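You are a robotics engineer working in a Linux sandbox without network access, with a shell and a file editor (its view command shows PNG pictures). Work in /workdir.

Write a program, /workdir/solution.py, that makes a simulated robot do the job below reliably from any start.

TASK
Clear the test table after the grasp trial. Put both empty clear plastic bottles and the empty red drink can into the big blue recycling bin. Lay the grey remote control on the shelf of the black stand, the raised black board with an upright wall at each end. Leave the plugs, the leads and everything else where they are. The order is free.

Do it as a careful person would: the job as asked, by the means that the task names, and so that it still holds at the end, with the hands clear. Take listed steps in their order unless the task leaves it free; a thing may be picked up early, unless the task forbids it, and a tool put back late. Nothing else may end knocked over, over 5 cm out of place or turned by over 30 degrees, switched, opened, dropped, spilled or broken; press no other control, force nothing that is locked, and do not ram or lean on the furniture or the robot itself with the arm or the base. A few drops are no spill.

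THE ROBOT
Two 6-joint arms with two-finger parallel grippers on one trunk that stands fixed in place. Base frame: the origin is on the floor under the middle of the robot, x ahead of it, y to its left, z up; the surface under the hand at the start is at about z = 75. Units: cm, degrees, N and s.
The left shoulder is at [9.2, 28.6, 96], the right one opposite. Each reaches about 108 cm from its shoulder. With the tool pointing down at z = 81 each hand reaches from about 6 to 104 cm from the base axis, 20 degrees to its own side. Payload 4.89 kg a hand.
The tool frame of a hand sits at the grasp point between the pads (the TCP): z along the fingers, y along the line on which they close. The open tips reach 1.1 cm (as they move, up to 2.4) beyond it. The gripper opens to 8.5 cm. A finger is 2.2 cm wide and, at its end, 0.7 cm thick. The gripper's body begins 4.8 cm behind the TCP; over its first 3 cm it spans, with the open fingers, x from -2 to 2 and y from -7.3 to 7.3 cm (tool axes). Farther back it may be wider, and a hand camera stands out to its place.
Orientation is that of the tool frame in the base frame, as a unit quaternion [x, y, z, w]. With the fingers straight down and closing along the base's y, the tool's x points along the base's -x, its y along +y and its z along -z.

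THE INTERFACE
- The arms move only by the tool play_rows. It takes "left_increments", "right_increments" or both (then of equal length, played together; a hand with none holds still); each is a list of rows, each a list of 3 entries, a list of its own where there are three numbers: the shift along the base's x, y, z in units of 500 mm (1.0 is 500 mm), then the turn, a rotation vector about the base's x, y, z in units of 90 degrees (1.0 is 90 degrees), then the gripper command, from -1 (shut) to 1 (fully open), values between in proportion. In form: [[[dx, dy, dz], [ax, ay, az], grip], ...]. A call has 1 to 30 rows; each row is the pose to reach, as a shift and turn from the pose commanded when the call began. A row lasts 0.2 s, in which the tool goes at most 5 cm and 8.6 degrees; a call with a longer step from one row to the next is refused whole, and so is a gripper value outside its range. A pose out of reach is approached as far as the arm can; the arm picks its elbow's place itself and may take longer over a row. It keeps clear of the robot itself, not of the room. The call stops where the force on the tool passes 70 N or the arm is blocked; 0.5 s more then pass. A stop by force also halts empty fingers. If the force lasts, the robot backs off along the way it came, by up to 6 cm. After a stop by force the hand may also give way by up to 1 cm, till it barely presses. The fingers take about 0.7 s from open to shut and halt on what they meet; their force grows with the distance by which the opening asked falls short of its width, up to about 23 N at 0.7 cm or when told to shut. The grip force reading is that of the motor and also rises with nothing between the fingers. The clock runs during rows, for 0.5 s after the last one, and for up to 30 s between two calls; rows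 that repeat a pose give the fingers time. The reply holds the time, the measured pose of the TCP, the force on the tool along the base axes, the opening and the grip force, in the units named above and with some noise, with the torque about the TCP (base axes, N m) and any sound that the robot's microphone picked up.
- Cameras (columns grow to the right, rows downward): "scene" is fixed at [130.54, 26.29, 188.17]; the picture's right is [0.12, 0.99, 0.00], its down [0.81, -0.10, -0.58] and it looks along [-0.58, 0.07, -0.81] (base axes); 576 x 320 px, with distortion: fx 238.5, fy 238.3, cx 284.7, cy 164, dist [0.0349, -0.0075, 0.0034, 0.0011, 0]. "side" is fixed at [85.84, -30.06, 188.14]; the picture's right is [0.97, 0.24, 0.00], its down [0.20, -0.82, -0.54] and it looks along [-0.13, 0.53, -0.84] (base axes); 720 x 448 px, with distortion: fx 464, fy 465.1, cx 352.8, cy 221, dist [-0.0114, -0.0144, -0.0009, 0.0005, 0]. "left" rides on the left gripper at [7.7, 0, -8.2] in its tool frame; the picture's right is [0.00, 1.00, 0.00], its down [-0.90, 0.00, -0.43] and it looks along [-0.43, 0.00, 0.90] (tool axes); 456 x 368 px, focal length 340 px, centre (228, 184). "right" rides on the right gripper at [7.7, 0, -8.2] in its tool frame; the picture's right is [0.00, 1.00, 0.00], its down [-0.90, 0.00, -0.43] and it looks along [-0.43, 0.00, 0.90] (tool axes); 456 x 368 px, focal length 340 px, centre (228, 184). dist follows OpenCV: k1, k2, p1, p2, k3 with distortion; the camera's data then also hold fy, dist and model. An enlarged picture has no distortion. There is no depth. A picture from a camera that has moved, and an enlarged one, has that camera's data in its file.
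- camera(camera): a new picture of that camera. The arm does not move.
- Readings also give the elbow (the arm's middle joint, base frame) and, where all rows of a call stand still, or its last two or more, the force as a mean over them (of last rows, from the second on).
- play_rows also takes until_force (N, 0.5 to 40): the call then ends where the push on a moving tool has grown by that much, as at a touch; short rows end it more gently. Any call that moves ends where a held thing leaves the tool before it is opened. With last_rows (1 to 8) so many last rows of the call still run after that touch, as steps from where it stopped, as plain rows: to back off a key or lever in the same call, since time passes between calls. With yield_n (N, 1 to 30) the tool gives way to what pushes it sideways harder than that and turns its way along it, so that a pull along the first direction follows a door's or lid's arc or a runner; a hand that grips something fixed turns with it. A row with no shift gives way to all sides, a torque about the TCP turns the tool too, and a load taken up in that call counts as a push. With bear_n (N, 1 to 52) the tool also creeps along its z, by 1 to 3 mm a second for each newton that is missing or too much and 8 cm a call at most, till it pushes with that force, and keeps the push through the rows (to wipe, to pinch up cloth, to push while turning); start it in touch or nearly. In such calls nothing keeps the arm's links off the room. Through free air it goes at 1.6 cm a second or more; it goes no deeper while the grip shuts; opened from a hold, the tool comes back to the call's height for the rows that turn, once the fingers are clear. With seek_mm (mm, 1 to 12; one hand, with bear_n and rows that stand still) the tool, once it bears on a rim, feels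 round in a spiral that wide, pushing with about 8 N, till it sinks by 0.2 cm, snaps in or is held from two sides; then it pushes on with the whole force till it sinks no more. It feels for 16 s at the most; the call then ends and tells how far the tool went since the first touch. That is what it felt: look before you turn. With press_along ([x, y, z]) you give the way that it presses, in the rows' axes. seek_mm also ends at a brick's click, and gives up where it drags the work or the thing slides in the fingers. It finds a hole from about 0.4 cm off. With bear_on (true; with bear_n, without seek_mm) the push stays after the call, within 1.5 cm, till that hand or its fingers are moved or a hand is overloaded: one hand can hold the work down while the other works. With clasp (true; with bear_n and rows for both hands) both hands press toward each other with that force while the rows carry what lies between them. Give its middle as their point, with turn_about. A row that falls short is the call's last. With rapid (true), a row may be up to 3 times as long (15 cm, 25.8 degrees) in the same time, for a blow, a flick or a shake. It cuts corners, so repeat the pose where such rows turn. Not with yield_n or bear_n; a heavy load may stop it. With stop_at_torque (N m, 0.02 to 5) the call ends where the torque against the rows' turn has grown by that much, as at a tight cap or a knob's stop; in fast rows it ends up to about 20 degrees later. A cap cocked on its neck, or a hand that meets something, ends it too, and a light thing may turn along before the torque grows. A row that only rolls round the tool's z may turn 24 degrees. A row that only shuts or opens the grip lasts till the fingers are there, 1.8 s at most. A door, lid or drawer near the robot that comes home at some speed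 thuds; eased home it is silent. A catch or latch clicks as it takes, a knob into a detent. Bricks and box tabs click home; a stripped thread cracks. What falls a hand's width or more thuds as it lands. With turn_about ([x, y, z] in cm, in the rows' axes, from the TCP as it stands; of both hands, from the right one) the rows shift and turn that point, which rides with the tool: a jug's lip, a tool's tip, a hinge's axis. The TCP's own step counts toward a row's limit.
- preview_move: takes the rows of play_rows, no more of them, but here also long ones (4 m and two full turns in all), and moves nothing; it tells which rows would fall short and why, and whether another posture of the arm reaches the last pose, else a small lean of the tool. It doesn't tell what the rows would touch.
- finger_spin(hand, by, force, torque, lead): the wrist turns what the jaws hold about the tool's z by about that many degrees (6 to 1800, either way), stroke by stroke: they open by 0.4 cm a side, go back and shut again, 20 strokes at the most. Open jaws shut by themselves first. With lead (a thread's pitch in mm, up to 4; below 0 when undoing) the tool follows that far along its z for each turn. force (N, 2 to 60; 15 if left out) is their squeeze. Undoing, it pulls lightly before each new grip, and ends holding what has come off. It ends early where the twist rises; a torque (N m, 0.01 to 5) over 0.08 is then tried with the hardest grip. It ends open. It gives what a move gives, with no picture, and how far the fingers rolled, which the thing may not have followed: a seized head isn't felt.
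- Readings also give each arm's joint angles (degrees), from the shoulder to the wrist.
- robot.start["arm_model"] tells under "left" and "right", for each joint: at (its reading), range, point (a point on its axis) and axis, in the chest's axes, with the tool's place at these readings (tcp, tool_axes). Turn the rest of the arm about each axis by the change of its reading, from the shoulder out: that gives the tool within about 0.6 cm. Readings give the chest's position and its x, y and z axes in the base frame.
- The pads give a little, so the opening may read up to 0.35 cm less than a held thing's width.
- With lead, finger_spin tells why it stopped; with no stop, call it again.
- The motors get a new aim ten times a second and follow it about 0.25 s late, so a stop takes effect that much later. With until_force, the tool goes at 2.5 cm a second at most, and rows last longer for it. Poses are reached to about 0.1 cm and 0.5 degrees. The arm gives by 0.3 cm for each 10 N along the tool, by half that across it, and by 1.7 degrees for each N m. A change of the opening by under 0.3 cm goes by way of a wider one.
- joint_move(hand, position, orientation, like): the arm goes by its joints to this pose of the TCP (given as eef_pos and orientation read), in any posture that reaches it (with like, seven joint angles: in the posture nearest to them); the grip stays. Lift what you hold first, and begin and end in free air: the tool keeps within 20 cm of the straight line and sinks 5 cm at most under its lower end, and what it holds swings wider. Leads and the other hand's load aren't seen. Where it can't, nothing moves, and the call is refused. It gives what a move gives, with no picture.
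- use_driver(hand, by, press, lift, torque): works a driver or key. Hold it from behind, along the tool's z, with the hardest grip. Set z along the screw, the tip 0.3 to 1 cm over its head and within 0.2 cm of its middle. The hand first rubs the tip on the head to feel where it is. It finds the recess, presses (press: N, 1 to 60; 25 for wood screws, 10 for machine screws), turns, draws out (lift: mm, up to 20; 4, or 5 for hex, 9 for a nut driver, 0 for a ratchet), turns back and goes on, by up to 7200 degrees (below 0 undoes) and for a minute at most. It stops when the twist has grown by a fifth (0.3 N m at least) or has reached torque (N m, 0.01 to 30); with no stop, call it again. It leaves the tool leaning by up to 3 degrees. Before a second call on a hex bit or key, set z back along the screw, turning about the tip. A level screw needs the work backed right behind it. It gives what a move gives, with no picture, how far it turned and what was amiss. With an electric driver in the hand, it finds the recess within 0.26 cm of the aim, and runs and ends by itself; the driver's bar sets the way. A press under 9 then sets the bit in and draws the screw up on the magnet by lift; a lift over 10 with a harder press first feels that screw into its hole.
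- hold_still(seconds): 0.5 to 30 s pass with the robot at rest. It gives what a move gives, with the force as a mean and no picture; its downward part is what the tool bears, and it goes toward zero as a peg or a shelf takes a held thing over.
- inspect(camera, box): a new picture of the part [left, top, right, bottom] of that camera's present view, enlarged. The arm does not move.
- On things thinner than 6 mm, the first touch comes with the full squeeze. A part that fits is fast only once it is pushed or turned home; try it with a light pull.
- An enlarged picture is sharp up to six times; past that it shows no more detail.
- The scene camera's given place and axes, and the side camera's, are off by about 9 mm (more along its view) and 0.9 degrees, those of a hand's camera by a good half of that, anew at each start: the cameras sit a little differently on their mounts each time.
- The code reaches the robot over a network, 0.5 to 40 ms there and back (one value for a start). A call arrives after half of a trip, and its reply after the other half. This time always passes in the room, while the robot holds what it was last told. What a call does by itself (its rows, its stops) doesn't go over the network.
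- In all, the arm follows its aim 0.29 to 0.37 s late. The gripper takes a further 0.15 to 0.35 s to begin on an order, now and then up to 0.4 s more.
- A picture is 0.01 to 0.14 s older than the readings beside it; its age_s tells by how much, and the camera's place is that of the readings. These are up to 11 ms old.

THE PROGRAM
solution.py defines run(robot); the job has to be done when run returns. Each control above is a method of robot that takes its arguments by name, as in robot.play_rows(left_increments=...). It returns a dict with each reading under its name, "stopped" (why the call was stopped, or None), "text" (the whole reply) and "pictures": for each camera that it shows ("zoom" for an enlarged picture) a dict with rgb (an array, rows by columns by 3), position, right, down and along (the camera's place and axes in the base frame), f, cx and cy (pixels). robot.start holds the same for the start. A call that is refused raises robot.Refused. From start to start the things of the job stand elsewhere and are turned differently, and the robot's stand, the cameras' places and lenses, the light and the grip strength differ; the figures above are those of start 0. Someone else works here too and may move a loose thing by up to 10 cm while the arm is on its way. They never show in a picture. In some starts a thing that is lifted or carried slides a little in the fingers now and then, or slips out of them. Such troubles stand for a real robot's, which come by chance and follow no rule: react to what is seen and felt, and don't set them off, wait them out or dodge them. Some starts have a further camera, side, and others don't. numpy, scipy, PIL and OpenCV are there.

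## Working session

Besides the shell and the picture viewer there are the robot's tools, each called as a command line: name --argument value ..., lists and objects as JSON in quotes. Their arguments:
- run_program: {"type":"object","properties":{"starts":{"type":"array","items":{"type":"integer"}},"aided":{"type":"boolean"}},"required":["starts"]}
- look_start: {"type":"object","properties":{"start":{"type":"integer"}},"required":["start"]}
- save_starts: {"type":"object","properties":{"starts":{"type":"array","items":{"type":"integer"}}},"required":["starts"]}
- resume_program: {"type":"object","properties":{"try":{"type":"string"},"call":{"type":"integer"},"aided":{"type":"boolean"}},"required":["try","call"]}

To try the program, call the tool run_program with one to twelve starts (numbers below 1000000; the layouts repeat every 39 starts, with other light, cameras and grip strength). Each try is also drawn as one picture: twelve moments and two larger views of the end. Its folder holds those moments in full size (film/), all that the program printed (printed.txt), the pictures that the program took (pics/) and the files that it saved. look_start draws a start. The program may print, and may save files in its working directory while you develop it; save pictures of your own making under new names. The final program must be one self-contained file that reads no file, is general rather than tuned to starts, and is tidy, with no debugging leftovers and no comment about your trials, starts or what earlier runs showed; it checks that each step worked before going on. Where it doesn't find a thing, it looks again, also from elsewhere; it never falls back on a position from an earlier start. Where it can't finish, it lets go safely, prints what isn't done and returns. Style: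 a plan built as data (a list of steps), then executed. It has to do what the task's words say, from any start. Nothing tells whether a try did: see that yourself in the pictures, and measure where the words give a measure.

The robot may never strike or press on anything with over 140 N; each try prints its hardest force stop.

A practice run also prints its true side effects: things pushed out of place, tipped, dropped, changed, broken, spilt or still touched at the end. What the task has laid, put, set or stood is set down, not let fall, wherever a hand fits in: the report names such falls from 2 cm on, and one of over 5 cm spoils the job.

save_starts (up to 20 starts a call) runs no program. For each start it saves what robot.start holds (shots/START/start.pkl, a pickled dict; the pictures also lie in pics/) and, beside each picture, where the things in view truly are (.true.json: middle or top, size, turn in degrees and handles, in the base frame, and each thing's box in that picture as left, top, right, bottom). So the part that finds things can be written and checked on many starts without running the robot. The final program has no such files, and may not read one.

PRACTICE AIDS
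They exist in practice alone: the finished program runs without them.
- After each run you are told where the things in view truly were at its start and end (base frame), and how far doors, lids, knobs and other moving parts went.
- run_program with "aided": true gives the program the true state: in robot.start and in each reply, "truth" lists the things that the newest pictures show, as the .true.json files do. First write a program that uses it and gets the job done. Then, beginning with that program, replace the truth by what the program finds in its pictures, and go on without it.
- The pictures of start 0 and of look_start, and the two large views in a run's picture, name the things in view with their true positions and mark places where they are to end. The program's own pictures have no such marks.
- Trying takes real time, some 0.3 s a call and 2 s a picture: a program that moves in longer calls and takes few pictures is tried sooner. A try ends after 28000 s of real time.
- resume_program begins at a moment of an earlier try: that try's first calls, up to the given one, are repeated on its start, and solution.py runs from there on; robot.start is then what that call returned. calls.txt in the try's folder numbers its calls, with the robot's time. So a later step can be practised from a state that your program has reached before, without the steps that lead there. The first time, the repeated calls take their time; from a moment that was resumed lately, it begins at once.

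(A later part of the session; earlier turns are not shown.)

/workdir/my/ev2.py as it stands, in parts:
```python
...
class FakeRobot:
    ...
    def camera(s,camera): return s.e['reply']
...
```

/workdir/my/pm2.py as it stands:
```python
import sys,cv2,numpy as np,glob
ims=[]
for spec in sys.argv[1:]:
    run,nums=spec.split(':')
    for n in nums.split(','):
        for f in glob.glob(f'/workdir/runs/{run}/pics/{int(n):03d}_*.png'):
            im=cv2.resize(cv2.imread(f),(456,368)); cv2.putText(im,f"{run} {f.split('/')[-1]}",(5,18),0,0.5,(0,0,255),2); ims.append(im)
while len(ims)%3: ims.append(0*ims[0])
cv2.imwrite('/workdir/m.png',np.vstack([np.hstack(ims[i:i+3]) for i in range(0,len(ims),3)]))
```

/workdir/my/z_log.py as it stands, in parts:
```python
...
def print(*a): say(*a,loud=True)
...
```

run_program --starts '[94,95,96,97,98,99,100,101,102,103,104,105]'

```text
start 94: the program ran to its end; ended at 744 s after 321 calls; force stops 0; side effects: recycling was pushed out of place; picture: runs/054_start94/film.png
truly, at the start (base frame, cm): water bottle middle [69.4, 5.1, 78.1], turned -121.0 degrees; recycling bin middle [31.4, 30.3, 88.5], turned 86.0 degrees; water bottle middle [83.1, 20.3, 78.1], turned -21.0 degrees; drink can middle [34.8, 59.5, 81.1], turned -146.0 degrees; remote control middle [104.8, 12.4, 75.9], turned 107.0 degrees; black stand shelf top [96.8, 54.8, 100.6], turned -90.0 degrees
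truly, at the end (base frame, cm): water bottle middle [33.6, 42.8, 85.5], turned 61.0 degrees; recycling bin middle [29.7, 47.1, 88.5], turned 56.0 degrees; water bottle middle [32.6, 51.9, 85.5], turned 75.0 degrees; drink can middle [23.9, 45.8, 81.5], turned -30.0 degrees; remote control middle [87.2, 55.4, 101.5], turned 132.0 degrees; black stand shelf top [96.8, 54.8, 100.6], turned -90.0 degrees
truly, parts that move: rail carriage slides from 0 (shut) to 90 (open) mm: 0 at the start, 0 to 0 on the way, 0 at the end; arm supply main switch turns from 0 (shut) to 90 (open) degrees: 0 at the start, 0 to 0 on the way, 0 at the end; remote power button slides from 0 (shut) to 1 (open) mm: -0 at the start, -0 to -0 on the way, -0 at the end; remote brighter button slides from 0 (shut) to 1 (open) mm: -0 at the start, -0 to -0 on the way, -0 at the end; remote page one button slides from 0 (shut) to 1 (open) mm: -0 at the start, -0 to -0 on the way, -0 at the end; remote dimmer button slides from 0 (shut) to 1 (open) mm: -0 at the start, -0 to -0 on the way, -0 at the end; remote page three button slides from 0 (shut) to 1 (open) mm: -0 at the start, -0 to -0 on the way, -0 at the end; remote page two button slides from 0 (shut) to 1 (open) mm: -0 at the start, -0 to -0 on the way, -0 at the end
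the bin is not to be seen; trying again
the can seems to have been moved; trying again
All is done.

start 95: the program ran to its end; ended at 1143 s after 523 calls; force stops 0; side effects: remote tipped; remote was dropped, not set down; remote control was let fall 42 cm into its place; picture: runs/054_start95/film.png
truly, at the start (base frame, cm): water bottle middle [69.4, 5.1, 78.1], turned -121.0 degrees; recycling bin middle [36.1, 59.1, 88.5], turned 66.0 degrees; water bottle middle [83.1, 20.3, 78.1], turned -21.0 degrees; drink can middle [40.9, 80.6, 81.1], turned 176.0 degrees; remote control middle [104.7, 9.1, 75.9], turned -122.0 degrees; black stand shelf top [96.8, 54.8, 100.6], turned -90.0 degrees
truly, at the end (base frame, cm): water bottle middle [31.0, 59.2, 85.5], turned -136.0 degrees; recycling bin middle [36.1, 59.1, 88.5], turned 66.0 degrees; water bottle middle [38.8, 64.6, 85.5], turned 105.0 degrees; drink can middle [38.5, 54.4, 81.5], turned 145.0 degrees; remote control middle [118.0, 30.9, 77.4], turned 175.0 degrees; black stand shelf top [96.8, 54.8, 100.6], turned -90.0 degrees
truly, parts that move: turntable run button slides from 0 (shut) to 2 (open) mm: -0 at the start, -0 to -0 on the way, -0 at the end; remote dimmer button slides from 0 (shut) to 1 (open) mm: -0 at the start, -0 to -0 on the way, -0 at the end; remote page two button slides from 0 (shut) to 1 (open) mm: -0 at the start, -0 to -0 on the way, -0 at the end; remote power button slides from 0 (shut) to 1 (open) mm: -0 at the start, -0 to -0 on the way, -0 at the end; remote page four button slides from 0 (shut) to 1 (open) mm: -0 at the start, -0 to -0 on the way, -0 at the end; remote brighter button slides from 0 (shut) to 1 (open) mm: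 -0 at the start, -0 to -0 on the way, -0 at the end; remote page one button slides from 0 (shut) to 1 (open) mm: -0 at the start, -0 to -0 on the way, -0 at the end; remote page three button slides from 0 (shut) to 1 (open) mm: -0 at the start, -0 to -0 on the way, -0 at the end
the remote slipped out of the fingers; trying again
the remote is not where it was seen; trying again
the remote is out of reach; trying again
the remote is out of reach; trying again
the remote is out of reach; trying again
the remote is out of reach; trying again
the remote is out of reach; trying again
the remote is out of reach; trying again
the remote is out of reach; trying again
the remote is out of reach; trying again
the remote is out of reach; trying again
the remote is out of reach; trying again
the remote is out of reach; trying again
the remote is out of reach; trying again
Not done: lay the remote on the shelf (the remote is out of reach)

start 96: the program ran to its end; ended at 615 s after 298 calls; force stops 0; side effects: none; picture: runs/054_start96/film.png
truly, at the start (base frame, cm): water bottle middle [69.4, -34.9, 78.1], turned -121.0 degrees; recycling bin middle [34.8, -3.2, 88.5], turned 1.0 degrees; water bottle middle [83.1, -19.7, 78.1], turned -21.0 degrees; drink can middle [35.1, 14.8, 81.1], turned -116.0 degrees; remote control middle [92.4, -36.6, 75.9], turned -8.0 degrees; black stand shelf top [96.8, 14.8, 100.6], turned -90.0 degrees
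truly, at the end (base frame, cm): water bottle middle [36.1, 2.4, 85.5], turned -121.0 degrees; recycling bin middle [34.8, -3.2, 88.5], turned 1.0 degrees; water bottle middle [38.2, -6.9, 85.5], turned 0.0 degrees; drink can middle [29.9, -4.8, 81.5], turned 60.0 degrees; remote control middle [82.6, 12.5, 101.5], turned 60.0 degrees; black stand shelf top [96.8, 14.8, 100.6], turned -90.0 degrees
truly, parts that move: remote power button slides from 0 (shut) to 1 (open) mm: -0 at the start, -0 to -0 on the way, -0 at the end; remote page three button slides from 0 (shut) to 1 (open) mm: -0 at the start, -0 to -0 on the way, -0 at the end; remote page one button slides from 0 (shut) to 1 (open) mm: -0 at the start, -0 to -0 on the way, -0 at the end; remote page four button slides from 0 (shut) to 1 (open) mm: -0 at the start, -0 to -0 on the way, -0 at the end; remote brighter button slides from 0 (shut) to 1 (open) mm: -0 at the start, -0 to -0 on the way, -0 at the end; remote page two button slides from 0 (shut) to 1 (open) mm: -0 at the start, -0 to -0 on the way, -0 at the end; remote dimmer button slides from 0 (shut) to 1 (open) mm: -0 at the start, -0 to -0 on the way, -0 at the end; rail carriage slides from 0 (shut) to 90 (open) mm: 0 at the start, 0 to 0 on the way, 0 at the end
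the can seems to have been moved; trying again
the can slipped out of the fingers; trying again
the remote slipped out of the fingers; trying again
All is done.

start 97: the program ran to its end; ended at 772 s after 383 calls; force stops 0; side effects: none; picture: runs/054_start97/film.png
truly, at the start (base frame, cm): water bottle middle [69.4, -34.9, 78.1], turned -121.0 degrees; recycling bin middle [31.0, 0.6, 88.5], turned 84.0 degrees; water bottle middle [83.1, -19.7, 78.1], turned -21.0 degrees; drink can middle [26.9, 28.1, 81.1], turned 2.0 degrees; remote control middle [99.6, -28.8, 75.9], turned -82.0 degrees; black stand shelf top [96.8, 14.8, 100.6], turned -90.0 degrees
truly, at the end (base frame, cm): water bottle middle [30.7, 6.1, 85.5], turned -60.0 degrees; recycling bin middle [31.0, 0.6, 88.5], turned 84.0 degrees; water bottle middle [35.5, -2.4, 85.5], turned 75.0 degrees; drink can middle [26.2, -2.0, 81.5], turned -45.0 degrees; remote control middle [82.2, 12.6, 101.5], turned -120.0 degrees; black stand shelf top [96.8, 14.8, 100.6], turned -90.0 degrees
truly, parts that move: rail carriage slides from 0 (shut) to 90 (open) mm: 0 at the start, 0 to 0 on the way, 0 at the end; remote page four button slides from 0 (shut) to 1 (open) mm: -0 at the start, -0 to -0 on the way, -0 at the end; remote page two button slides from 0 (shut) to 1 (open) mm: -0 at the start, -0 to -0 on the way, -0 at the end; remote page three button slides from 0 (shut) to 1 (open) mm: -0 at the start, -0 to -0 on the way, -0 at the end; remote dimmer button slides from 0 (shut) to 1 (open) mm: -0 at the start, -0 to -0 on the way, -0 at the end; remote page one button slides from 0 (shut) to 1 (open) mm: -0 at the start, -0 to -0 on the way, -0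 at the end; remote brighter button slides from 0 (shut) to 1 (open) mm: -0 at the start, -0 to -0 on the way, -0 at the end; remote power button slides from 0 (shut) to 1 (open) mm: -0 at the start, -0 to -0 on the way, -0 at the end
the can seems to have been moved; trying again
the bottle slipped out of the fingers; trying again
the remote slipped out of the fingers; trying again
the remote slipped out of the fingers; trying again
the remote slipped out of the fingers; trying again
All is done.

start 98: the program ran to its end; ended at 524 s after 257 calls; force stops 0; side effects: none; picture: runs/054_start98/film.png
truly, at the start (base frame, cm): water bottle middle [69.4, -34.9, 78.1], turned -121.0 degrees; recycling bin middle [32.7, -3.5, 88.5], turned -100.0 degrees; water bottle middle [83.1, -19.7, 78.1], turned -21.0 degrees; drink can middle [26.2, 19.7, 81.1], turned -37.0 degrees; remote control middle [102.2, -28.6, 75.9], turned 7.0 degrees; black stand shelf top [96.8, 14.8, 100.6], turned -90.0 degrees
truly, at the end (base frame, cm): water bottle middle [34.2, 1.5, 85.5], turned -112.0 degrees; recycling bin middle [32.7, -3.5, 88.5], turned -100.0 degrees; water bottle middle [36.6, -7.1, 85.5], turned 0.0 degrees; drink can middle [27.6, -4.6, 81.5], turned -156.0 degrees; remote control middle [82.4, 12.3, 101.5], turned 60.0 degrees; black stand shelf top [96.8, 14.8, 100.6], turned -90.0 degrees
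truly, parts that move: rail carriage slides from 0 (shut) to 90 (open) mm: 0 at the start, 0 to 0 on the way, 0 at the end; remote page three button slides from 0 (shut) to 1 (open) mm: -0 at the start, -0 to -0 on the way, -0 at the end; remote page four button slides from 0 (shut) to 1 (open) mm: -0 at the start, -0 to -0 on the way, -0 at the end; remote page one button slides from 0 (shut) to 1 (open) mm: -0 at the start, -0 to -0 on the way, -0 at the end; remote page two button slides from 0 (shut) to 1 (open) mm: -0 at the start, -0 to -0 on the way, -0 at the end; remote brighter button slides from 0 (shut) to 1 (open) mm: -0 at the start, -0 to -0 on the way, -0 at the end; remote dimmer button slides from 0 (shut) to 1 (open) mm: -0 at the start, -0 to -0 on the way, -0 at the end; remote power button slides from 0 (shut) to 1 (open) mm: -0 at the start, -0 to -0 on the way, -0 at the end
the can seems to have been moved; trying again
All is done.

start 99: the program ran to its end; ended at 621 s after 293 calls; force stops 0; side effects: none; picture: runs/054_start99/film.png
truly, at the start (base frame, cm): water bottle middle [69.4, -64.9, 78.1], turned -121.0 degrees; recycling bin middle [32.0, -48.9, 88.5], turned -92.0 degrees; water bottle middle [83.1, -49.7, 78.1], turned -21.0 degrees; drink can middle [47.8, 6.0, 81.1], turned -39.0 degrees; remote control middle [98.3, -60.9, 75.9], turned 81.0 degrees; black stand shelf top [96.8, -15.2, 100.6], turned -90.0 degrees
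truly, at the end (base frame, cm): water bottle middle [27.3, -49.5, 85.5], turned -77.0 degrees; recycling bin middle [32.2, -49.1, 88.5], turned -94.0 degrees; water bottle middle [34.3, -54.0, 85.5], turned 97.0 degrees; drink can middle [34.9, -45.2, 81.5], turned -11.0 degrees; remote control middle [86.9, -15.2, 101.5], turned -168.0 degrees; black stand shelf top [96.8, -15.2, 100.6], turned -90.0 degrees
truly, parts that move: turntable run button slides from 0 (shut) to 2 (open) mm: -0 at the start, -0 to -0 on the way, -0 at the end; rail carriage slides from 0 (shut) to 90 (open) mm: 0 at the start, 0 to 0 on the way, 0 at the end; remote brighter button slides from 0 (shut) to 1 (open) mm: -0 at the start, -0 to -0 on the way, -0 at the end; remote page one button slides from 0 (shut) to 1 (open) mm: -0 at the start, -0 to -0 on the way, -0 at the end; remote power button slides from 0 (shut) to 1 (open) mm: -0 at the start, -0 to -0 on the way, -0 at the end; remote page three button slides from 0 (shut) to 1 (open) mm: -0 at the start, -0 to -0 on the way, -0 at the end; remote dimmer button slides from 0 (shut) to 1 (open) mm: -0 at the start, -0 to -0 on the way, -0 at the end; remote page two button slides from 0 (shut) to 1 (open) mm: -0 at the start, -0 to -0 on the way, -0 at the end
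All is done.

start 100: the program ran to its end; ended at 572 s after 279 calls; force stops 0; side effects: none; picture: runs/054_start100/film.png
truly, at the start (base frame, cm): water bottle middle [69.4, -39.9, 78.1], turned -121.0 degrees; recycling bin middle [32.9, -1.8, 88.5], turned -99.0 degrees; water bottle middle [83.1, -24.7, 78.1], turned -21.0 degrees; drink can middle [35.6, 25.4, 81.1], turned 34.0 degrees; remote control middle [102.2, -31.3, 75.9], turned 39.0 degrees; black stand shelf top [96.8, 9.8, 100.6], turned -90.0 degrees
truly, at the end (base frame, cm): water bottle middle [32.9, -1.2, 85.5], turned -154.0 degrees; recycling bin middle [31.5, -6.8, 88.5], turned -99.0 degrees; water bottle middle [35.3, -10.3, 85.5], turned 1.0 degrees; drink can middle [26.7, -8.1, 81.5], turned -168.0 degrees; remote control middle [82.4, 10.2, 101.5], turned 72.0 degrees; black stand shelf top [96.8, 9.8, 100.6], turned -90.0 degrees
truly, parts that move: turntable run button slides from 0 (shut) to 2 (open) mm: -0 at the start, -0 to -0 on the way, -0 at the end; rail carriage slides from 0 (shut) to 90 (open) mm: 0 at the start, 0 to 0 on the way, 0 at the end; remote page three button slides from 0 (shut) to 1 (open) mm: -0 at the start, -0 to -0 on the way, -0 at the end; remote page one button slides from 0 (shut) to 1 (open) mm: -0 at the start, -0 to -0 on the way, -0 at the end; remote page four button slides from 0 (shut) to 1 (open) mm: -0 at the start, -0 to -0 on the way, -0 at the end; remote page two button slides from 0 (shut) to 1 (open) mm: -0 at the start, -0 to -0 on the way, -0 at the end; remote dimmer button slides from 0 (shut) to 1 (open) mm: -0 at the start, -0 to -0 on the way, -0 at the end; remote power button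 slides from 0 (shut) to 1 (open) mm: -0 at the start, -0 to -0 on the way, -0 at the end
the can slipped out of the fingers; trying again
All is done.

start 101: the program ran to its end; ended at 511 s after 235 calls; force stops 0; side effects: none; picture: runs/054_start101/film.png
truly, at the start (base frame, cm): water bottle middle [69.4, -34.9, 78.1], turned -121.0 degrees; recycling bin middle [34.4, -3.1, 88.5], turned -99.0 degrees; water bottle middle [83.1, -19.7, 78.1], turned -21.0 degrees; drink can middle [61.0, 35.0, 81.1], turned -46.0 degrees; remote control middle [102.0, -26.9, 75.9], turned -50.0 degrees; black stand shelf top [96.8, 14.8, 100.6], turned -90.0 degrees
truly, at the end (base frame, cm): water bottle middle [35.8, 1.5, 85.5], turned -105.0 degrees; recycling bin middle [34.4, -3.1, 88.5], turned -99.0 degrees; water bottle middle [38.6, -7.0, 85.5], turned 0.0 degrees; drink can middle [30.1, -4.7, 81.5], turned 151.0 degrees; remote control middle [82.2, 12.5, 101.5], turned 60.0 degrees; black stand shelf top [96.8, 14.8, 100.6], turned -90.0 degrees
truly, parts that move: turntable run button slides from 0 (shut) to 2 (open) mm: -0 at the start, -0 to -0 on the way, -0 at the end; turntable platter turns from 0 (shut) to 360 (open) degrees: 0 at the start, 0 to 0 on the way, 0 at the end; rail carriage slides from 0 (shut) to 90 (open) mm: 0 at the start, 0 to 0 on the way, 0 at the end; remote page four button slides from 0 (shut) to 1 (open) mm: -0 at the start, -0 to -0 on the way, -0 at the end; remote page three button slides from 0 (shut) to 1 (open) mm: -0 at the start, -0 to -0 on the way, -0 at the end; remote page two button slides from 0 (shut) to 1 (open) mm: -0 at the start, -0 to -0 on the way, -0 at the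 end; remote power button slides from 0 (shut) to 1 (open) mm: -0 at the start, -0 to -0 on the way, -0 at the end; remote page one button slides from 0 (shut) to 1 (open) mm: -0 at the start, -0 to -0 on the way, -0 at the end
All is done.

start 102: the program ran to its end; ended at 525 s after 237 calls; force stops 0; side effects: none; picture: runs/054_start102/film.png
truly, at the start (base frame, cm): water bottle middle [69.4, -34.9, 78.1], turned -121.0 degrees; recycling bin middle [32.4, 2.7, 88.5], turned 100.0 degrees; water bottle middle [83.1, -19.7, 78.1], turned -21.0 degrees; drink can middle [56.8, 33.3, 81.1], turned 146.0 degrees; remote control middle [102.9, -29.1, 75.9], turned 108.0 degrees; black stand shelf top [96.8, 14.8, 100.6], turned -90.0 degrees
truly, at the end (base frame, cm): water bottle middle [32.5, 7.9, 85.5], turned -180.0 degrees; recycling bin middle [32.4, 2.7, 88.5], turned 100.0 degrees; water bottle middle [37.0, 0.3, 85.5], turned 15.0 degrees; drink can middle [28.0, -0.1, 81.5], turned -4.0 degrees; remote control middle [82.3, 12.2, 101.5], turned -120.0 degrees; black stand shelf top [96.8, 14.8, 100.6], turned -90.0 degrees
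truly, parts that move: turntable run button slides from 0 (shut) to 2 (open) mm: -0 at the start, -0 to -0 on the way, -0 at the end; rail carriage slides from 0 (shut) to 90 (open) mm: 0 at the start, 0 to 0 on the way, 0 at the end; remote power button slides from 0 (shut) to 1 (open) mm: -0 at the start, -0 to -0 on the way, -0 at the end; remote brighter button slides from 0 (shut) to 1 (open) mm: -0 at the start, -0 to -0 on the way, -0 at the end; remote page one button slides from 0 (shut) to 1 (open) mm: -0 at the start, -0 to -0 on the way, -0 at the end; remote dimmer button slides from 0 (shut) to 1 (open) mm: -0 at the start, -0 to -0 on the way, -0 at the end; remote page two button slides from 0 (shut) to 1 (open) mm: -0 at the start, -0 to -0 on the way, -0 at the end; remote page three button slides from 0 (shut) to 1 (open) mm: -0 at the start, -0 to -0 on the way, -0 at the end
All is done.

start 103: the program ran to its end; ended at 509 s after 223 calls; force stops 0; side effects: none; picture: runs/054_start103/film.png
truly, at the start (base frame, cm): water bottle middle [69.4, -34.9, 78.1], turned -121.0 degrees; recycling bin middle [32.5, 1.2, 88.5], turned 1.0 degrees; water bottle middle [83.1, -19.7, 78.1], turned -21.0 degrees; drink can middle [55.1, 36.2, 81.1], turned -174.0 degrees; remote control middle [100.4, -31.3, 75.9], turned 100.0 degrees; black stand shelf top [96.8, 14.8, 100.6], turned -90.0 degrees
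truly, at the end (base frame, cm): water bottle middle [32.8, 6.2, 85.5], turned -149.0 degrees; recycling bin middle [32.5, 1.2, 88.5], turned 1.0 degrees; water bottle middle [37.1, -1.2, 85.5], turned 15.0 degrees; drink can middle [28.0, -1.7, 81.5], turned 21.0 degrees; remote control middle [82.2, 11.8, 101.5], turned -120.0 degrees; black stand shelf top [96.8, 14.8, 100.6], turned -90.0 degrees
truly, parts that move: turntable run button slides from 0 (shut) to 2 (open) mm: -0 at the start, -0 to -0 on the way, -0 at the end; rail carriage slides from 0 (shut) to 90 (open) mm: 0 at the start, 0 to 0 on the way, 0 at the end; remote power button slides from 0 (shut) to 1 (open) mm: -0 at the start, -0 to -0 on the way, -0 at the end; remote brighter button slides from 0 (shut) to 1 (open) mm: -0 at the start, -0 to -0 on the way, -0 at the end; remote page one button slides from 0 (shut) to 1 (open) mm: -0 at the start, -0 to -0 on the way, -0 at the end; remote page three button slides from 0 (shut) to 1 (open) mm: -0 at the start, -0 to -0 on the way, -0 at the end; remote dimmer button slides from 0 (shut) to 1 (open) mm: -0 at the start, -0 to -0 on the way, -0 at the end; remote page two button slides from 0 (shut) to 1 (open) mm: -0 at the start, -0 to -0 on the way, -0 at the end
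All is done.

start 104: the program ran to its end; ended at 513 s after 248 calls; force stops 0; side effects: none; picture: runs/054_start104/film.png
truly, at the start (base frame, cm): water bottle middle [69.4, -34.9, 78.1], turned -121.0 degrees; recycling bin middle [35.4, -4.4, 88.5], turned -179.0 degrees; water bottle middle [83.1, -19.7, 78.1], turned -21.0 degrees; drink can middle [62.4, 14.1, 81.1], turned 179.0 degrees; remote control middle [98.6, -29.7, 75.9], turned -89.0 degrees; black stand shelf top [96.8, 14.8, 100.6], turned -90.0 degrees
truly, at the end (base frame, cm): water bottle middle [36.8, 0.1, 85.5], turned -164.0 degrees; recycling bin middle [35.4, -4.4, 88.5], turned -179.0 degrees; water bottle middle [39.0, -8.0, 85.5], turned 0.0 degrees; drink can middle [30.0, -5.9, 81.5], turned 31.0 degrees; remote control middle [82.1, 14.5, 101.5], turned -96.0 degrees; black stand shelf top [96.8, 14.8, 100.6], turned -90.0 degrees
truly, parts that move: remote page four button slides from 0 (shut) to 1 (open) mm: -0 at the start, -0 to -0 on the way, -0 at the end; remote page two button slides from 0 (shut) to 1 (open) mm: -0 at the start, -0 to -0 on the way, -0 at the end; remote dimmer button slides from 0 (shut) to 1 (open) mm: -0 at the start, -0 to -0 on the way, -0 at the end; remote page three button slides from 0 (shut) to 1 (open) mm: -0 at the start, -0 to -0 on the way, -0 at the end; remote page one button slides from 0 (shut) to 1 (open) mm: -0 at the start, -0 to -0 on the way, -0 at the end; remote brighter button slides from 0 (shut) to 1 (open) mm: -0 at the start, -0 to -0 on the way, -0 at the end; remote power button slides from 0 (shut) to 1 (open) mm: -0 at the start, -0 to -0 on the way, -0 at the end
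All is done.

start 105: the program ran to its end; ended at 527 s after 266 calls; force stops 0; side effects: none; picture: runs/054_start105/film.png
truly, at the start (base frame, cm): water bottle middle [69.4, -74.9, 78.1], turned -121.0 degrees; recycling bin middle [32.1, -57.5, 88.5], turned 153.0 degrees; water bottle middle [83.1, -59.7, 78.1], turned -21.0 degrees; drink can middle [48.3, -0.8, 81.1], turned 0.0 degrees; remote control middle [97.8, -71.6, 75.9], turned 91.0 degrees; black stand shelf top [96.8, -25.2, 100.6], turned -90.0 degrees
truly, at the end (base frame, cm): water bottle middle [26.9, -56.2, 85.5], turned -9.0 degrees; recycling bin middle [32.1, -57.5, 88.5], turned 153.0 degrees; water bottle middle [33.3, -62.4, 85.5], turned 97.0 degrees; drink can middle [35.6, -54.1, 81.5], turned 16.0 degrees; remote control middle [102.3, -27.4, 101.5], turned -156.0 degrees; black stand shelf top [96.8, -25.2, 100.6], turned -90.0 degrees
truly, parts that move: turntable run button slides from 0 (shut) to 2 (open) mm: -0 at the start, -0 to -0 on the way, -0 at the end; rail carriage slides from 0 (shut) to 90 (open) mm: 0 at the start, 0 to 0 on the way, 0 at the end; remote power button slides from 0 (shut) to 1 (open) mm: -0 at the start, -0 to -0 on the way, -0 at the end; remote brighter button slides from 0 (shut) to 1 (open) mm: -0 at the start, -0 to -0 on the way, -0 at the end; remote page one button slides from 0 (shut) to 1 (open) mm: -0 at the start, -0 to -0 on the way, -0 at the end; remote dimmer button slides from 0 (shut) to 1 (open) mm: -0 at the start, -0 to -0 on the way, -0 at the end; remote page three button slides from 0 (shut) to 1 (open) mm: -0 at the start, -0 to -0 on the way, -0 at the end; remote page two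 button slides from 0 (shut) to 1 (open) mm: -0 at the start, -0 to -0 on the way, -0 at the end
All is done.
```

View /workdir/runs/054_start94/film.png

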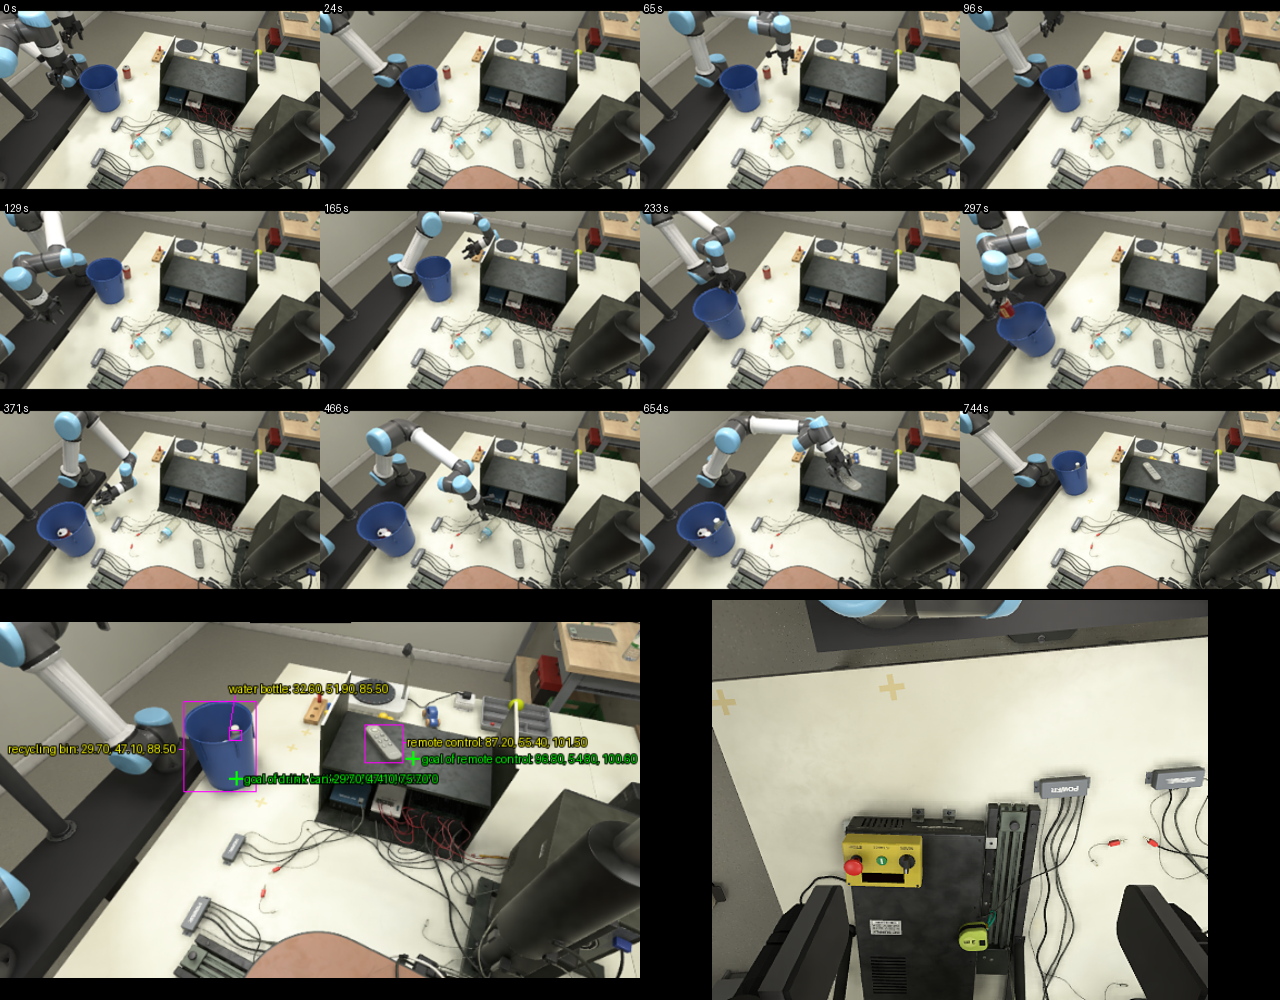

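```bash
cd /workdir && cat > my/calls.py <<'EOF'
import sys,glob,os
run='/workdir/runs/'+sys.argv[1]
pics=sorted(os.path.basename(f)[:-4] for f in glob.glob(run+'/pics/*.png') if not os.path.basename(f).startswith('000'))
lo,hi=(float(x) for x in sys.argv[2:4]) if len(sys.argv)>2 else (0,1e9)
out=[];n=0
for l in open(run+'/calls.txt'):
    k,t,_,name=l.split()[:4]
    s={'play_rows':'m','hold_still':'HOLD'}.get(name,name)
    if name in('camera','inspect'): s=pics[n]; n+=1
    if lo<=float(t)<=hi: out.append(f'{k}@{float(t):.0f}:{s}')
print(' '.join(out))
EOF
python my/calls.py 054_start94 20 330
```

```text
11@21:m 12@24:m 13@24:017_right 14@26:m 15@26:019_right 16@29:m 17@29:022_left 18@30:023_right 19@30:024_zoom 20@33:m 21@33:026_left 22@34:027_zoom 23@37:m 24@37:030_left 25@37:031_right 26@37:032_zoom 27@43:m 28@46:m 29@46:036_left 30@50:m 31@54:m 32@54:040_left 33@59:m 34@59:043_left 35@65:m 36@67:m 37@67:047_left 38@71:m 39@73:m 40@73:051_zoom 41@80:m 42@80:054_left 43@81:055_zoom 44@82:056_zoom 45@84:m 46@87:m 47@89:m 48@89:061_left 49@90:062_zoom 50@96:m 51@99:m 52@99:066_zoom 53@100:067_left 54@104:m 55@106:m 56@108:m 57@109:m 58@115:m 59@121:m 60@122:m 61@124:m 62@125:m 63@127:m 64@129:m 65@135:m 66@136:m 67@136:086_left 68@143:m 69@145:m 70@145:090_left 71@150:m 72@150:092_left 73@157:m 74@157:095_left 75@160:m 76@163:m 77@165:m 78@165:100_left 79@166:101_zoom 80@172:m 81@175:m 82@175:105_zoom 83@175:106_left 84@179:m 85@182:m 86@182:109_zoom 87@184:m 88@186:m 89@189:m 90@191:m 91@191:115_left 92@191:116_zoom 93@195:m 94@197:m 95@200:m 96@200:121_left 97@200:122_zoom 98@203:m 99@203:124_left 100@203:125_zoom 101@208:m 102@214:m 103@216:m 104@216:130_zoom 105@216:131_left 106@220:m 107@222:m 108@224:m 109@226:m 110@233:m 111@238:m 112@240:m 113@241:m 114@243:m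 115@245:m 116@246:m 117@250:m 118@252:m 119@252:148_left 120@252:149_zoom 121@258:m 122@258:151_left 123@259:152_zoom 124@267:m 125@269:m 126@269:156_zoom 127@274:m 128@276:m 129@277:HOLD 130@279:m 131@280:HOLD 132@281:m 133@284:m 134@288:m 135@293:m 136@297:m 137@297:169_zoom 138@304:m 139@310:m 140@312:m 141@314:m 142@316:m 143@320:m 144@323:m 145@323:178_left 146@323:179_zoom 147@328:m
```

```bash
cd /workdir && python my/pm2.py 054_start94:61,67,86,90,92,95,100,101,106,109,115,121 && echo ok
```

```text
ok
```

View /workdir/m.png

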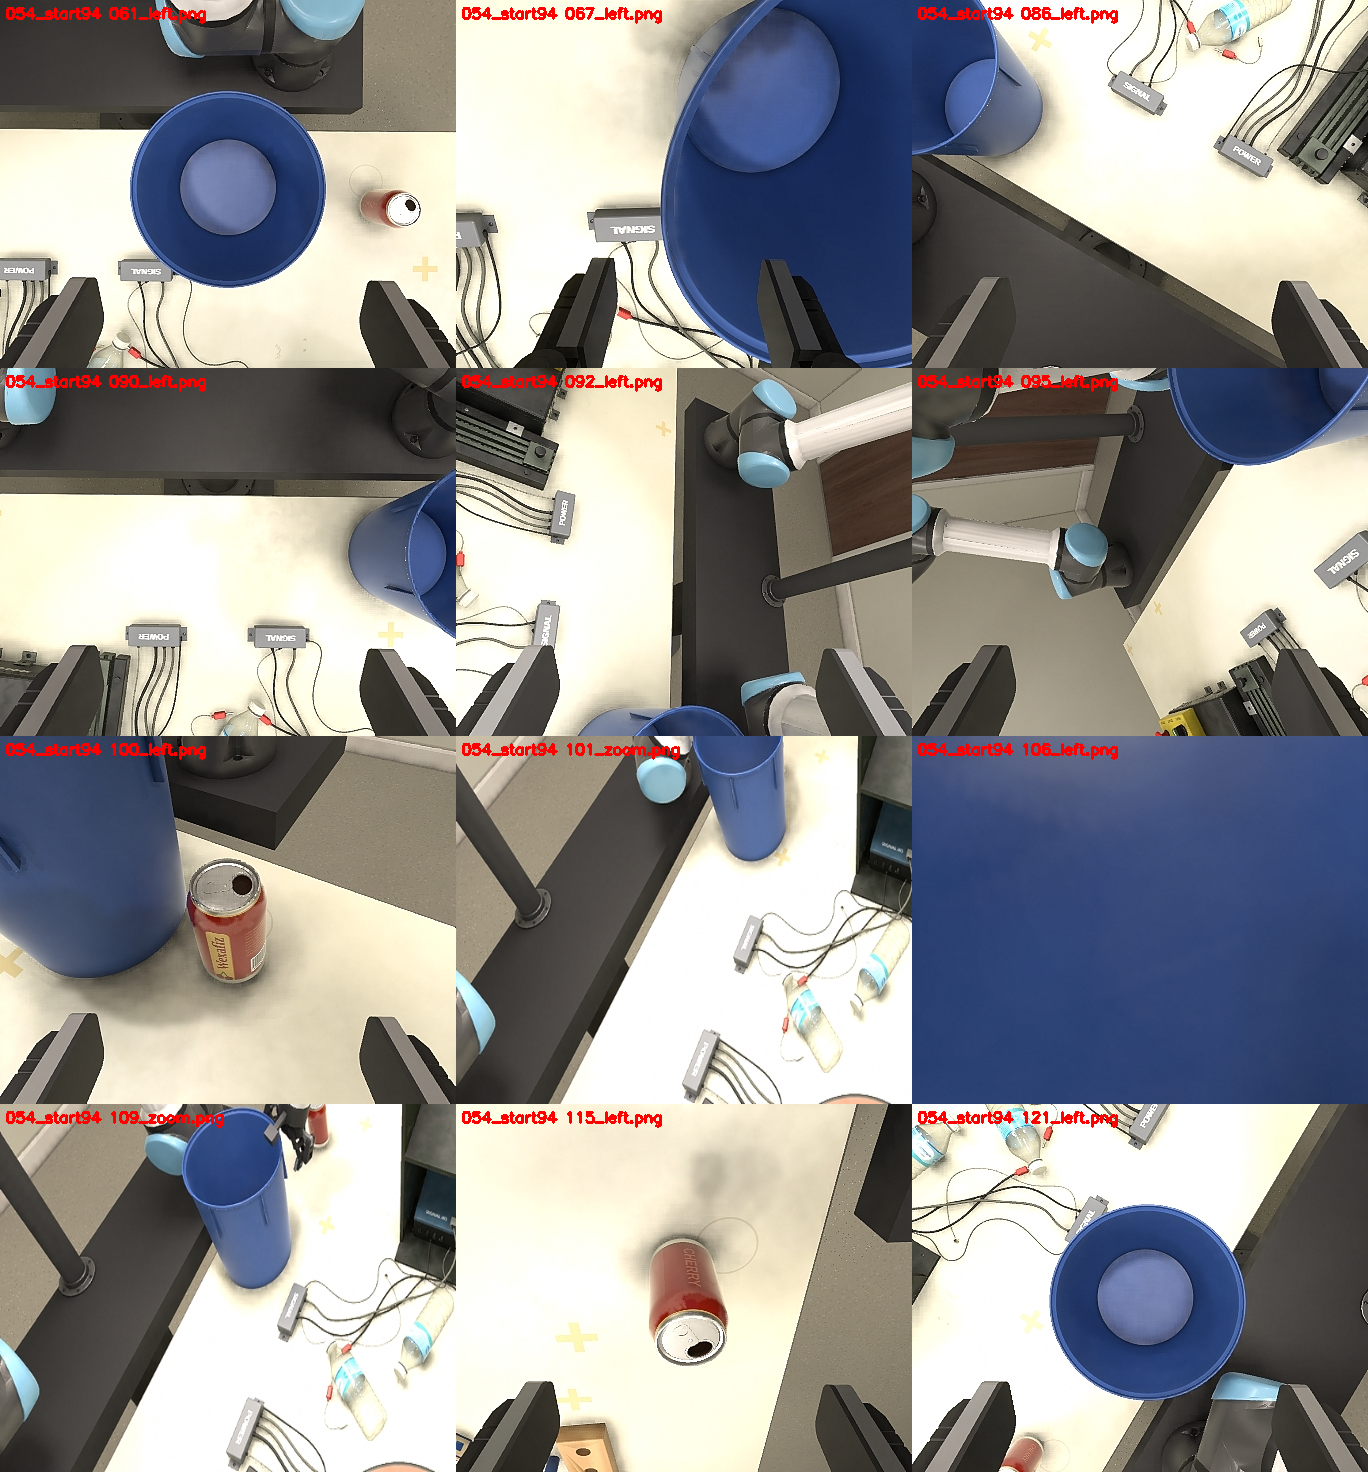

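```bash
cd /workdir && cat > solution.py <<'EOF'
def run(robot):
    s=robot.start
    print(s['text'][:700])
    r=robot.camera(camera='scene')
    for t in r.get('truth',[]):
        if t['name'] in('recycling bin','drink can','remote control'): print(t['name'],t['centre'],t.get('tilt'),t.get('yaw'))
EOF
```

```text
(no output)
```

resume_program --try "054_start94" --call 55 --aided true

```text
start 94: the program ran to its end; ended at 106 s after 1 calls; force stops 0; side effects: none; picture: runs/055_start94/film.png
truly, at the start (base frame, cm): water bottle middle [69.4, 5.1, 78.1], turned -121.0 degrees; recycling bin middle [31.4, 30.3, 88.5], turned 86.0 degrees; water bottle middle [83.1, 20.3, 78.1], turned -21.0 degrees; drink can middle [34.8, 59.5, 81.1], turned -146.0 degrees; remote control middle [104.8, 12.4, 75.9], turned 107.0 degrees; black stand shelf top [96.8, 54.8, 100.6], turned -90.0 degrees
truly, at the end (base frame, cm): water bottle middle [69.4, 5.1, 78.1], turned -121.0 degrees; recycling bin middle [31.1, 38.1, 88.5], turned 86.0 degrees; water bottle middle [83.1, 20.3, 78.1], turned -21.0 degrees; drink can middle [34.8, 59.5, 81.1], turned -146.0 degrees; remote control middle [104.8, 12.4, 75.9], turned 107.0 degrees; black stand shelf top [96.8, 54.8, 100.6], turned -90.0 degrees; bottle cap middle [61.0, 10.2, 78.1], turned -121.0 degrees; test plug middle [64.0, 11.2, 75.5], turned -128.0 degrees; earth lead middle [66.0, 17.4, 75.3]; test plug middle [63.7, 3.7, 75.5], turned 100.0 degrees
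time_s: 105.8
left_eef_pos: [31.59, 18.95, 101.16]
left_orientation: [-0.003, 0.999, 0.04, 0.0]
left_ft_force: [-0.1, -0.2, -0.1]
left_mean force: [-0.15, 0.05, 0.02]
left_ft_torque: [0.0, -0.01, 0.07]
left_opening: 0.0
left_finger_force: 17.3
left_joint angles: [22.3, -20.2, 0.0, 125.4, 103.4, 94.2, 22.6]
left_elbow: [-7.48, 46.78, 135.64]
right_eef_pos: [21.61, -29.99, 142.41]
right_orientation: [0.043, 0.999, -0.001, 0.0]
right_ft_force: [0.1, 0.5, 0.3]
right_mean force: [0.01, 0.04, -0.02]
right_ft_torque: [0.02, 0.01, -0.01]
right_opening: 8.54
right_finger_force: 0.1
right_joint angles: [-5.2, -25.1, 0.0, 60.0, 35.0, 90.1, -0.3]
right_elbow: [-12.08, -39.91, 134.52]
left joints allow a
recycling bin [31.1, 38.1, 88.5] 0 86.0
drink can [34.8, 59.5, 81.1] 0 -146.0
remote control [104.8, 12.4, 75.9] 0 107.0
```

resume_program --try "054_start94" --call 58 --aided true

```text
start 94: the program ran to its end; ended at 115 s after 1 calls; force stops 0; side effects: none; picture: runs/056_start94/film.png
truly, at the start (base frame, cm): water bottle middle [69.4, 5.1, 78.1], turned -121.0 degrees; recycling bin middle [31.4, 30.3, 88.5], turned 86.0 degrees; water bottle middle [83.1, 20.3, 78.1], turned -21.0 degrees; drink can middle [34.8, 59.5, 81.1], turned -146.0 degrees; remote control middle [104.8, 12.4, 75.9], turned 107.0 degrees; black stand shelf top [96.8, 54.8, 100.6], turned -90.0 degrees
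truly, at the end (base frame, cm): water bottle middle [69.4, 5.1, 78.1], turned -121.0 degrees; recycling bin middle [31.1, 38.1, 88.5], turned 86.0 degrees; water bottle middle [83.1, 20.3, 78.1], turned -21.0 degrees; drink can middle [34.8, 59.5, 81.1], turned -146.0 degrees; remote control middle [104.8, 12.4, 75.9], turned 107.0 degrees; black stand shelf top [96.8, 54.8, 100.6], turned -90.0 degrees; bottle cap middle [61.0, 10.2, 78.1], turned -121.0 degrees; test plug middle [63.7, 3.7, 75.5], turned 100.0 degrees; rail carriage middle [54.5, -21.3, 78.0], slid to 0.0 (shut 0.0, open 9.0); test plug middle [64.0, 11.2, 75.5], turned -128.0 degrees; jumper lead middle [65.7, -1.4, 75.2]
truly, parts that move: rail carriage slides from 0 (shut) to 90 (open) mm: 0 at the start, 0 to 0 on the way, 0 at the end
time_s: 115.3
left_eef_pos: [32.0, 4.87, 101.85]
left_orientation: [-0.003, 0.999, 0.04, 0.0]
left_ft_force: [-0.1, -0.2, -0.1]
left_ft_torque: [-0.03, 0.01, 0.0]
left_opening: 0.0
left_finger_force: 17.2
left_joint angles: [39.7, -3.2, 0.0, 110.9, 104.7, 93.5, 40.1]
left_elbow: [4.2, 42.89, 138.42]
right_eef_pos: [21.63, -30.0, 142.39]
right_orientation: [0.043, 0.999, -0.001, 0.0]
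right_ft_force: [1.0, -0.6, -1.4]
right_ft_torque: [0.0, 0.02, 0.01]
right_opening: 8.54
right_finger_force: 0.0
right_joint angles: [-5.2, -25.1, 0.0, 60.0, 35.0, 90.1, -0.3]
right_elbow: [-11.84, -39.73, 134.64]
left joints allow a turn about the tool's z of: [210.0, -130.0]
chest position: [0.01, -0.0, 95.99]

recycling bin [31.1, 38.1, 88.5] 0 86.0
drink can [34.8, 59.5, 81.1] 0 -146.0
remote control [104.8, 12.4, 75.9] 0 107.0
```

View /workdir/runs/054_start95/film.png

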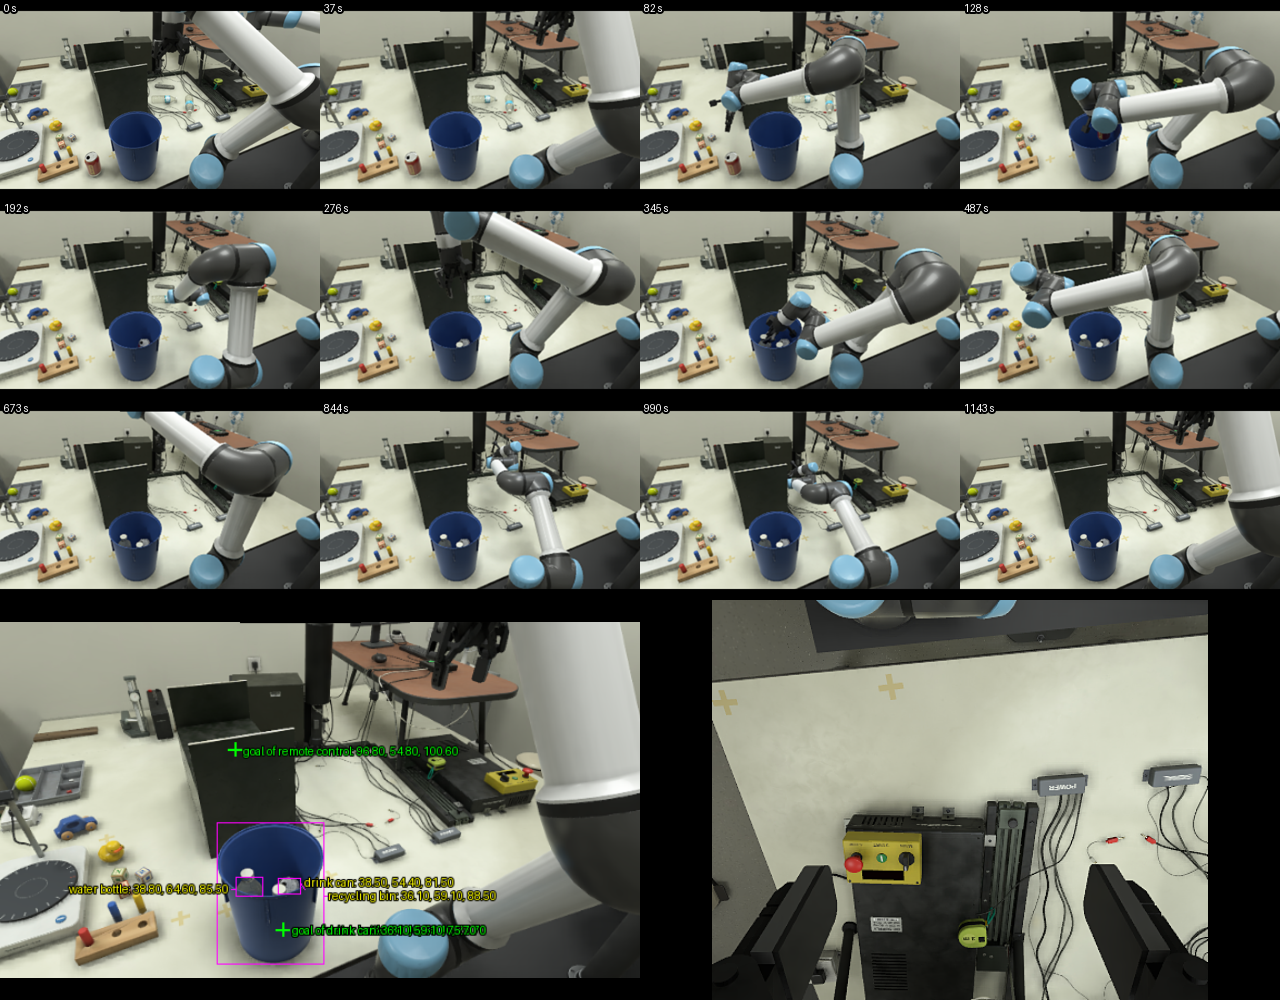

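```bash
cd /workdir && python my/calls.py 054_start95 330 560; echo; python my/calls.py 054_start97 440 780; echo; python my/calls.py 054_start96 440 780
```

```text
165@335:m 166@342:m 167@345:m 168@346:m 169@348:m 170@352:m 171@358:m 172@360:m 173@362:m 174@362:208_left 175@362:209_zoom 176@365:m 177@371:m 178@374:m 179@374:214_left 180@374:215_zoom 181@379:m 182@385:m 183@385:219_zoom 184@386:220_left 185@390:m 186@395:m 187@396:m 188@397:m 189@403:m 190@405:m 191@405:227_left 192@405:228_zoom 193@413:m 194@413:231_zoom 195@413:232_left 196@418:m 197@420:m 198@421:HOLD 199@423:m 200@425:m 201@429:m 202@431:m 203@436:m 204@438:m 205@438:243_left 206@441:m 207@441:245_left 208@443:m 209@443:247_left 210@446:m 211@446:249_left 212@450:m 213@450:251_left 214@454:m 215@454:253_left 216@458:m 217@462:m 218@462:257_left 219@466:m 220@468:m 221@468:260_left 222@472:m 223@472:262_left 224@476:m 225@476:264_left 226@481:m 227@481:266_left 228@484:m 229@484:268_left 230@487:m 231@487:271_left 232@490:m 233@490:273_left 234@493:m 235@493:275_left 236@496:m 237@496:277_left 238@501:m 239@501:279_left 240@504:m 241@504:281_left 242@508:m 243@510:m 244@510:284_left 245@514:m 246@514:287_left 247@516:m 248@519:m 249@521:m 250@521:291_left 251@524:m 252@524:293_left 253@528:m 254@528:295_left 255@531:m 256@531:297_left 257@534:m 258@540:m 259@540:300_zoom 260@542:m 261@542:303_left 262@543:304_zoom 263@546:m 264@549:m 265@551:m 266@551:308_left 267@554:m 268@559:m 269@559:311_left

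225@443:m 226@445:m 227@446:HOLD 228@448:m 229@450:m 230@453:m 231@455:m 232@455:270_zoom 233@457:m 234@457:273_zoom 235@460:m 236@461:m 237@464:m 238@464:277_zoom 239@470:m 240@477:m 241@480:m 242@481:m 243@483:m 244@487:m 245@490:m 246@491:m 247@491:287_right 248@492:288_zoom 249@496:m 250@500:m 251@500:291_zoom 252@505:m 253@505:293_right 254@505:294_zoom 255@512:m 256@512:297_zoom 257@519:m 258@519:299_zoom 259@525:m 260@525:301_zoom 261@530:m 262@530:303_zoom 263@536:m 264@536:305_zoom 265@536:306_right 266@540:m 267@545:m 268@546:m 269@548:m 270@548:312_zoom 271@551:m 272@551:314_zoom 273@554:m 274@554:316_zoom 275@556:m 276@556:318_zoom 277@559:m 278@561:m 279@561:321_right 280@561:322_zoom 281@566:323_zoom 282@572:m 283@572:326_zoom 284@577:m 285@579:m 286@579:329_zoom 287@582:m 288@582:331_zoom 289@582:332_right 290@587:m 291@589:m 292@590:HOLD 293@592:m 294@594:m 295@595:m 296@595:339_zoom 297@598:m 298@600:m 299@603:m 300@604:m 301@604:345_right 302@608:m 303@608:347_right 304@608:348_zoom 305@616:m 306@619:m 307@619:351_zoom 308@622:m 309@622:353_zoom 310@622:354_right 311@627:m 312@629:m 313@630:HOLD 314@632:m 315@634:m 316@635:m 317@638:m 318@640:m 319@642:m 320@642:365_right 321@646:m 322@646:367_right 323@647:368_zoom 324@654:m 325@656:m 326@656:371_zoom 327@661:m 328@661:373_zoom 329@666:m 330@666:375_zoom 331@666:376_right 332@671:m 333@673:m 334@674:HOLD 335@676:m 336@677:m 337@679:m 338@679:384_zoom 339@681:m 340@684:m 341@686:m 342@688:m 343@688:389_right 344@691:m 345@691:391_zoom 346@696:m 347@696:393_right 348@696:394_zoom 349@701:395_zoom 350@706:m 351@706:398_zoom 352@712:m 353@712:400_zoom 354@717:m 355@717:402_zoom 356@717:403_right 357@722:m 358@725:m 359@726:HOLD 360@727:m 361@730:m 362@731:409_zoom 363@733:m 364@735:m 365@737:m 366@739:m 367@739:414_zoom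 368@741:m 369@741:416_zoom 370@744:m 371@744:418_zoom 372@747:m 373@751:m 374@752:m 375@754:m 376@756:m 377@756:425_zoom 378@759:m 379@761:m 380@765:m 381@765:429_right 382@772:m 383@772:m

215@441:m 216@441:254_zoom 217@443:m 218@445:m 219@448:m 220@448:258_zoom 221@455:m 222@461:m 223@464:m 224@466:m 225@468:m 226@472:m 227@474:m 228@476:m 229@476:268_right 230@476:269_zoom 231@479:m 232@484:m 233@484:273_zoom 234@487:m 235@487:275_right 236@487:276_zoom 237@490:277_zoom 238@496:m 239@497:m 240@502:m 241@502:281_zoom 242@504:m 243@504:283_zoom 244@504:284_right 245@509:m 246@511:m 247@512:HOLD 248@514:m 249@515:m 250@517:m 251@521:m 252@522:m 253@522:294_right 254@529:m 255@530:m 256@530:297_zoom 257@535:m 258@535:299_right 259@535:300_zoom 260@538:301_zoom 261@545:m 262@545:304_zoom 263@551:m 264@551:306_zoom 265@556:m 266@556:308_zoom 267@561:m 268@561:310_zoom 269@561:311_right 270@566:m 271@568:m 272@569:HOLD 273@571:m 274@573:m 275@573:318_zoom 276@576:m 277@576:320_zoom 278@578:m 279@578:322_zoom 280@580:m 281@580:324_zoom 282@583:m 283@583:326_zoom 284@585:m 285@586:328_zoom 286@589:m 287@591:m 288@593:m 289@594:m 290@596:m 291@598:m 292@598:335_zoom 293@600:m 294@603:m 295@607:m 296@607:340_right 297@614:m 298@615:m
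```

```bash
cd /workdir && cat > solution.py <<'EOF'
def run(robot):
    s=robot.start
    print(' | '.join(l for l in s['text'].split('\n') if not l.startswith(('right','chest','left joints','left_elbow')))[:700])
    for cam in ('left',):
        r=robot.camera(camera=cam)
        for t in r.get('truth',[]):
            if t['name'] in('remote control',): print(t['name'],t['centre'],t.get('tilt'),t.get('yaw'))
EOF
```

```text
(no output)
```

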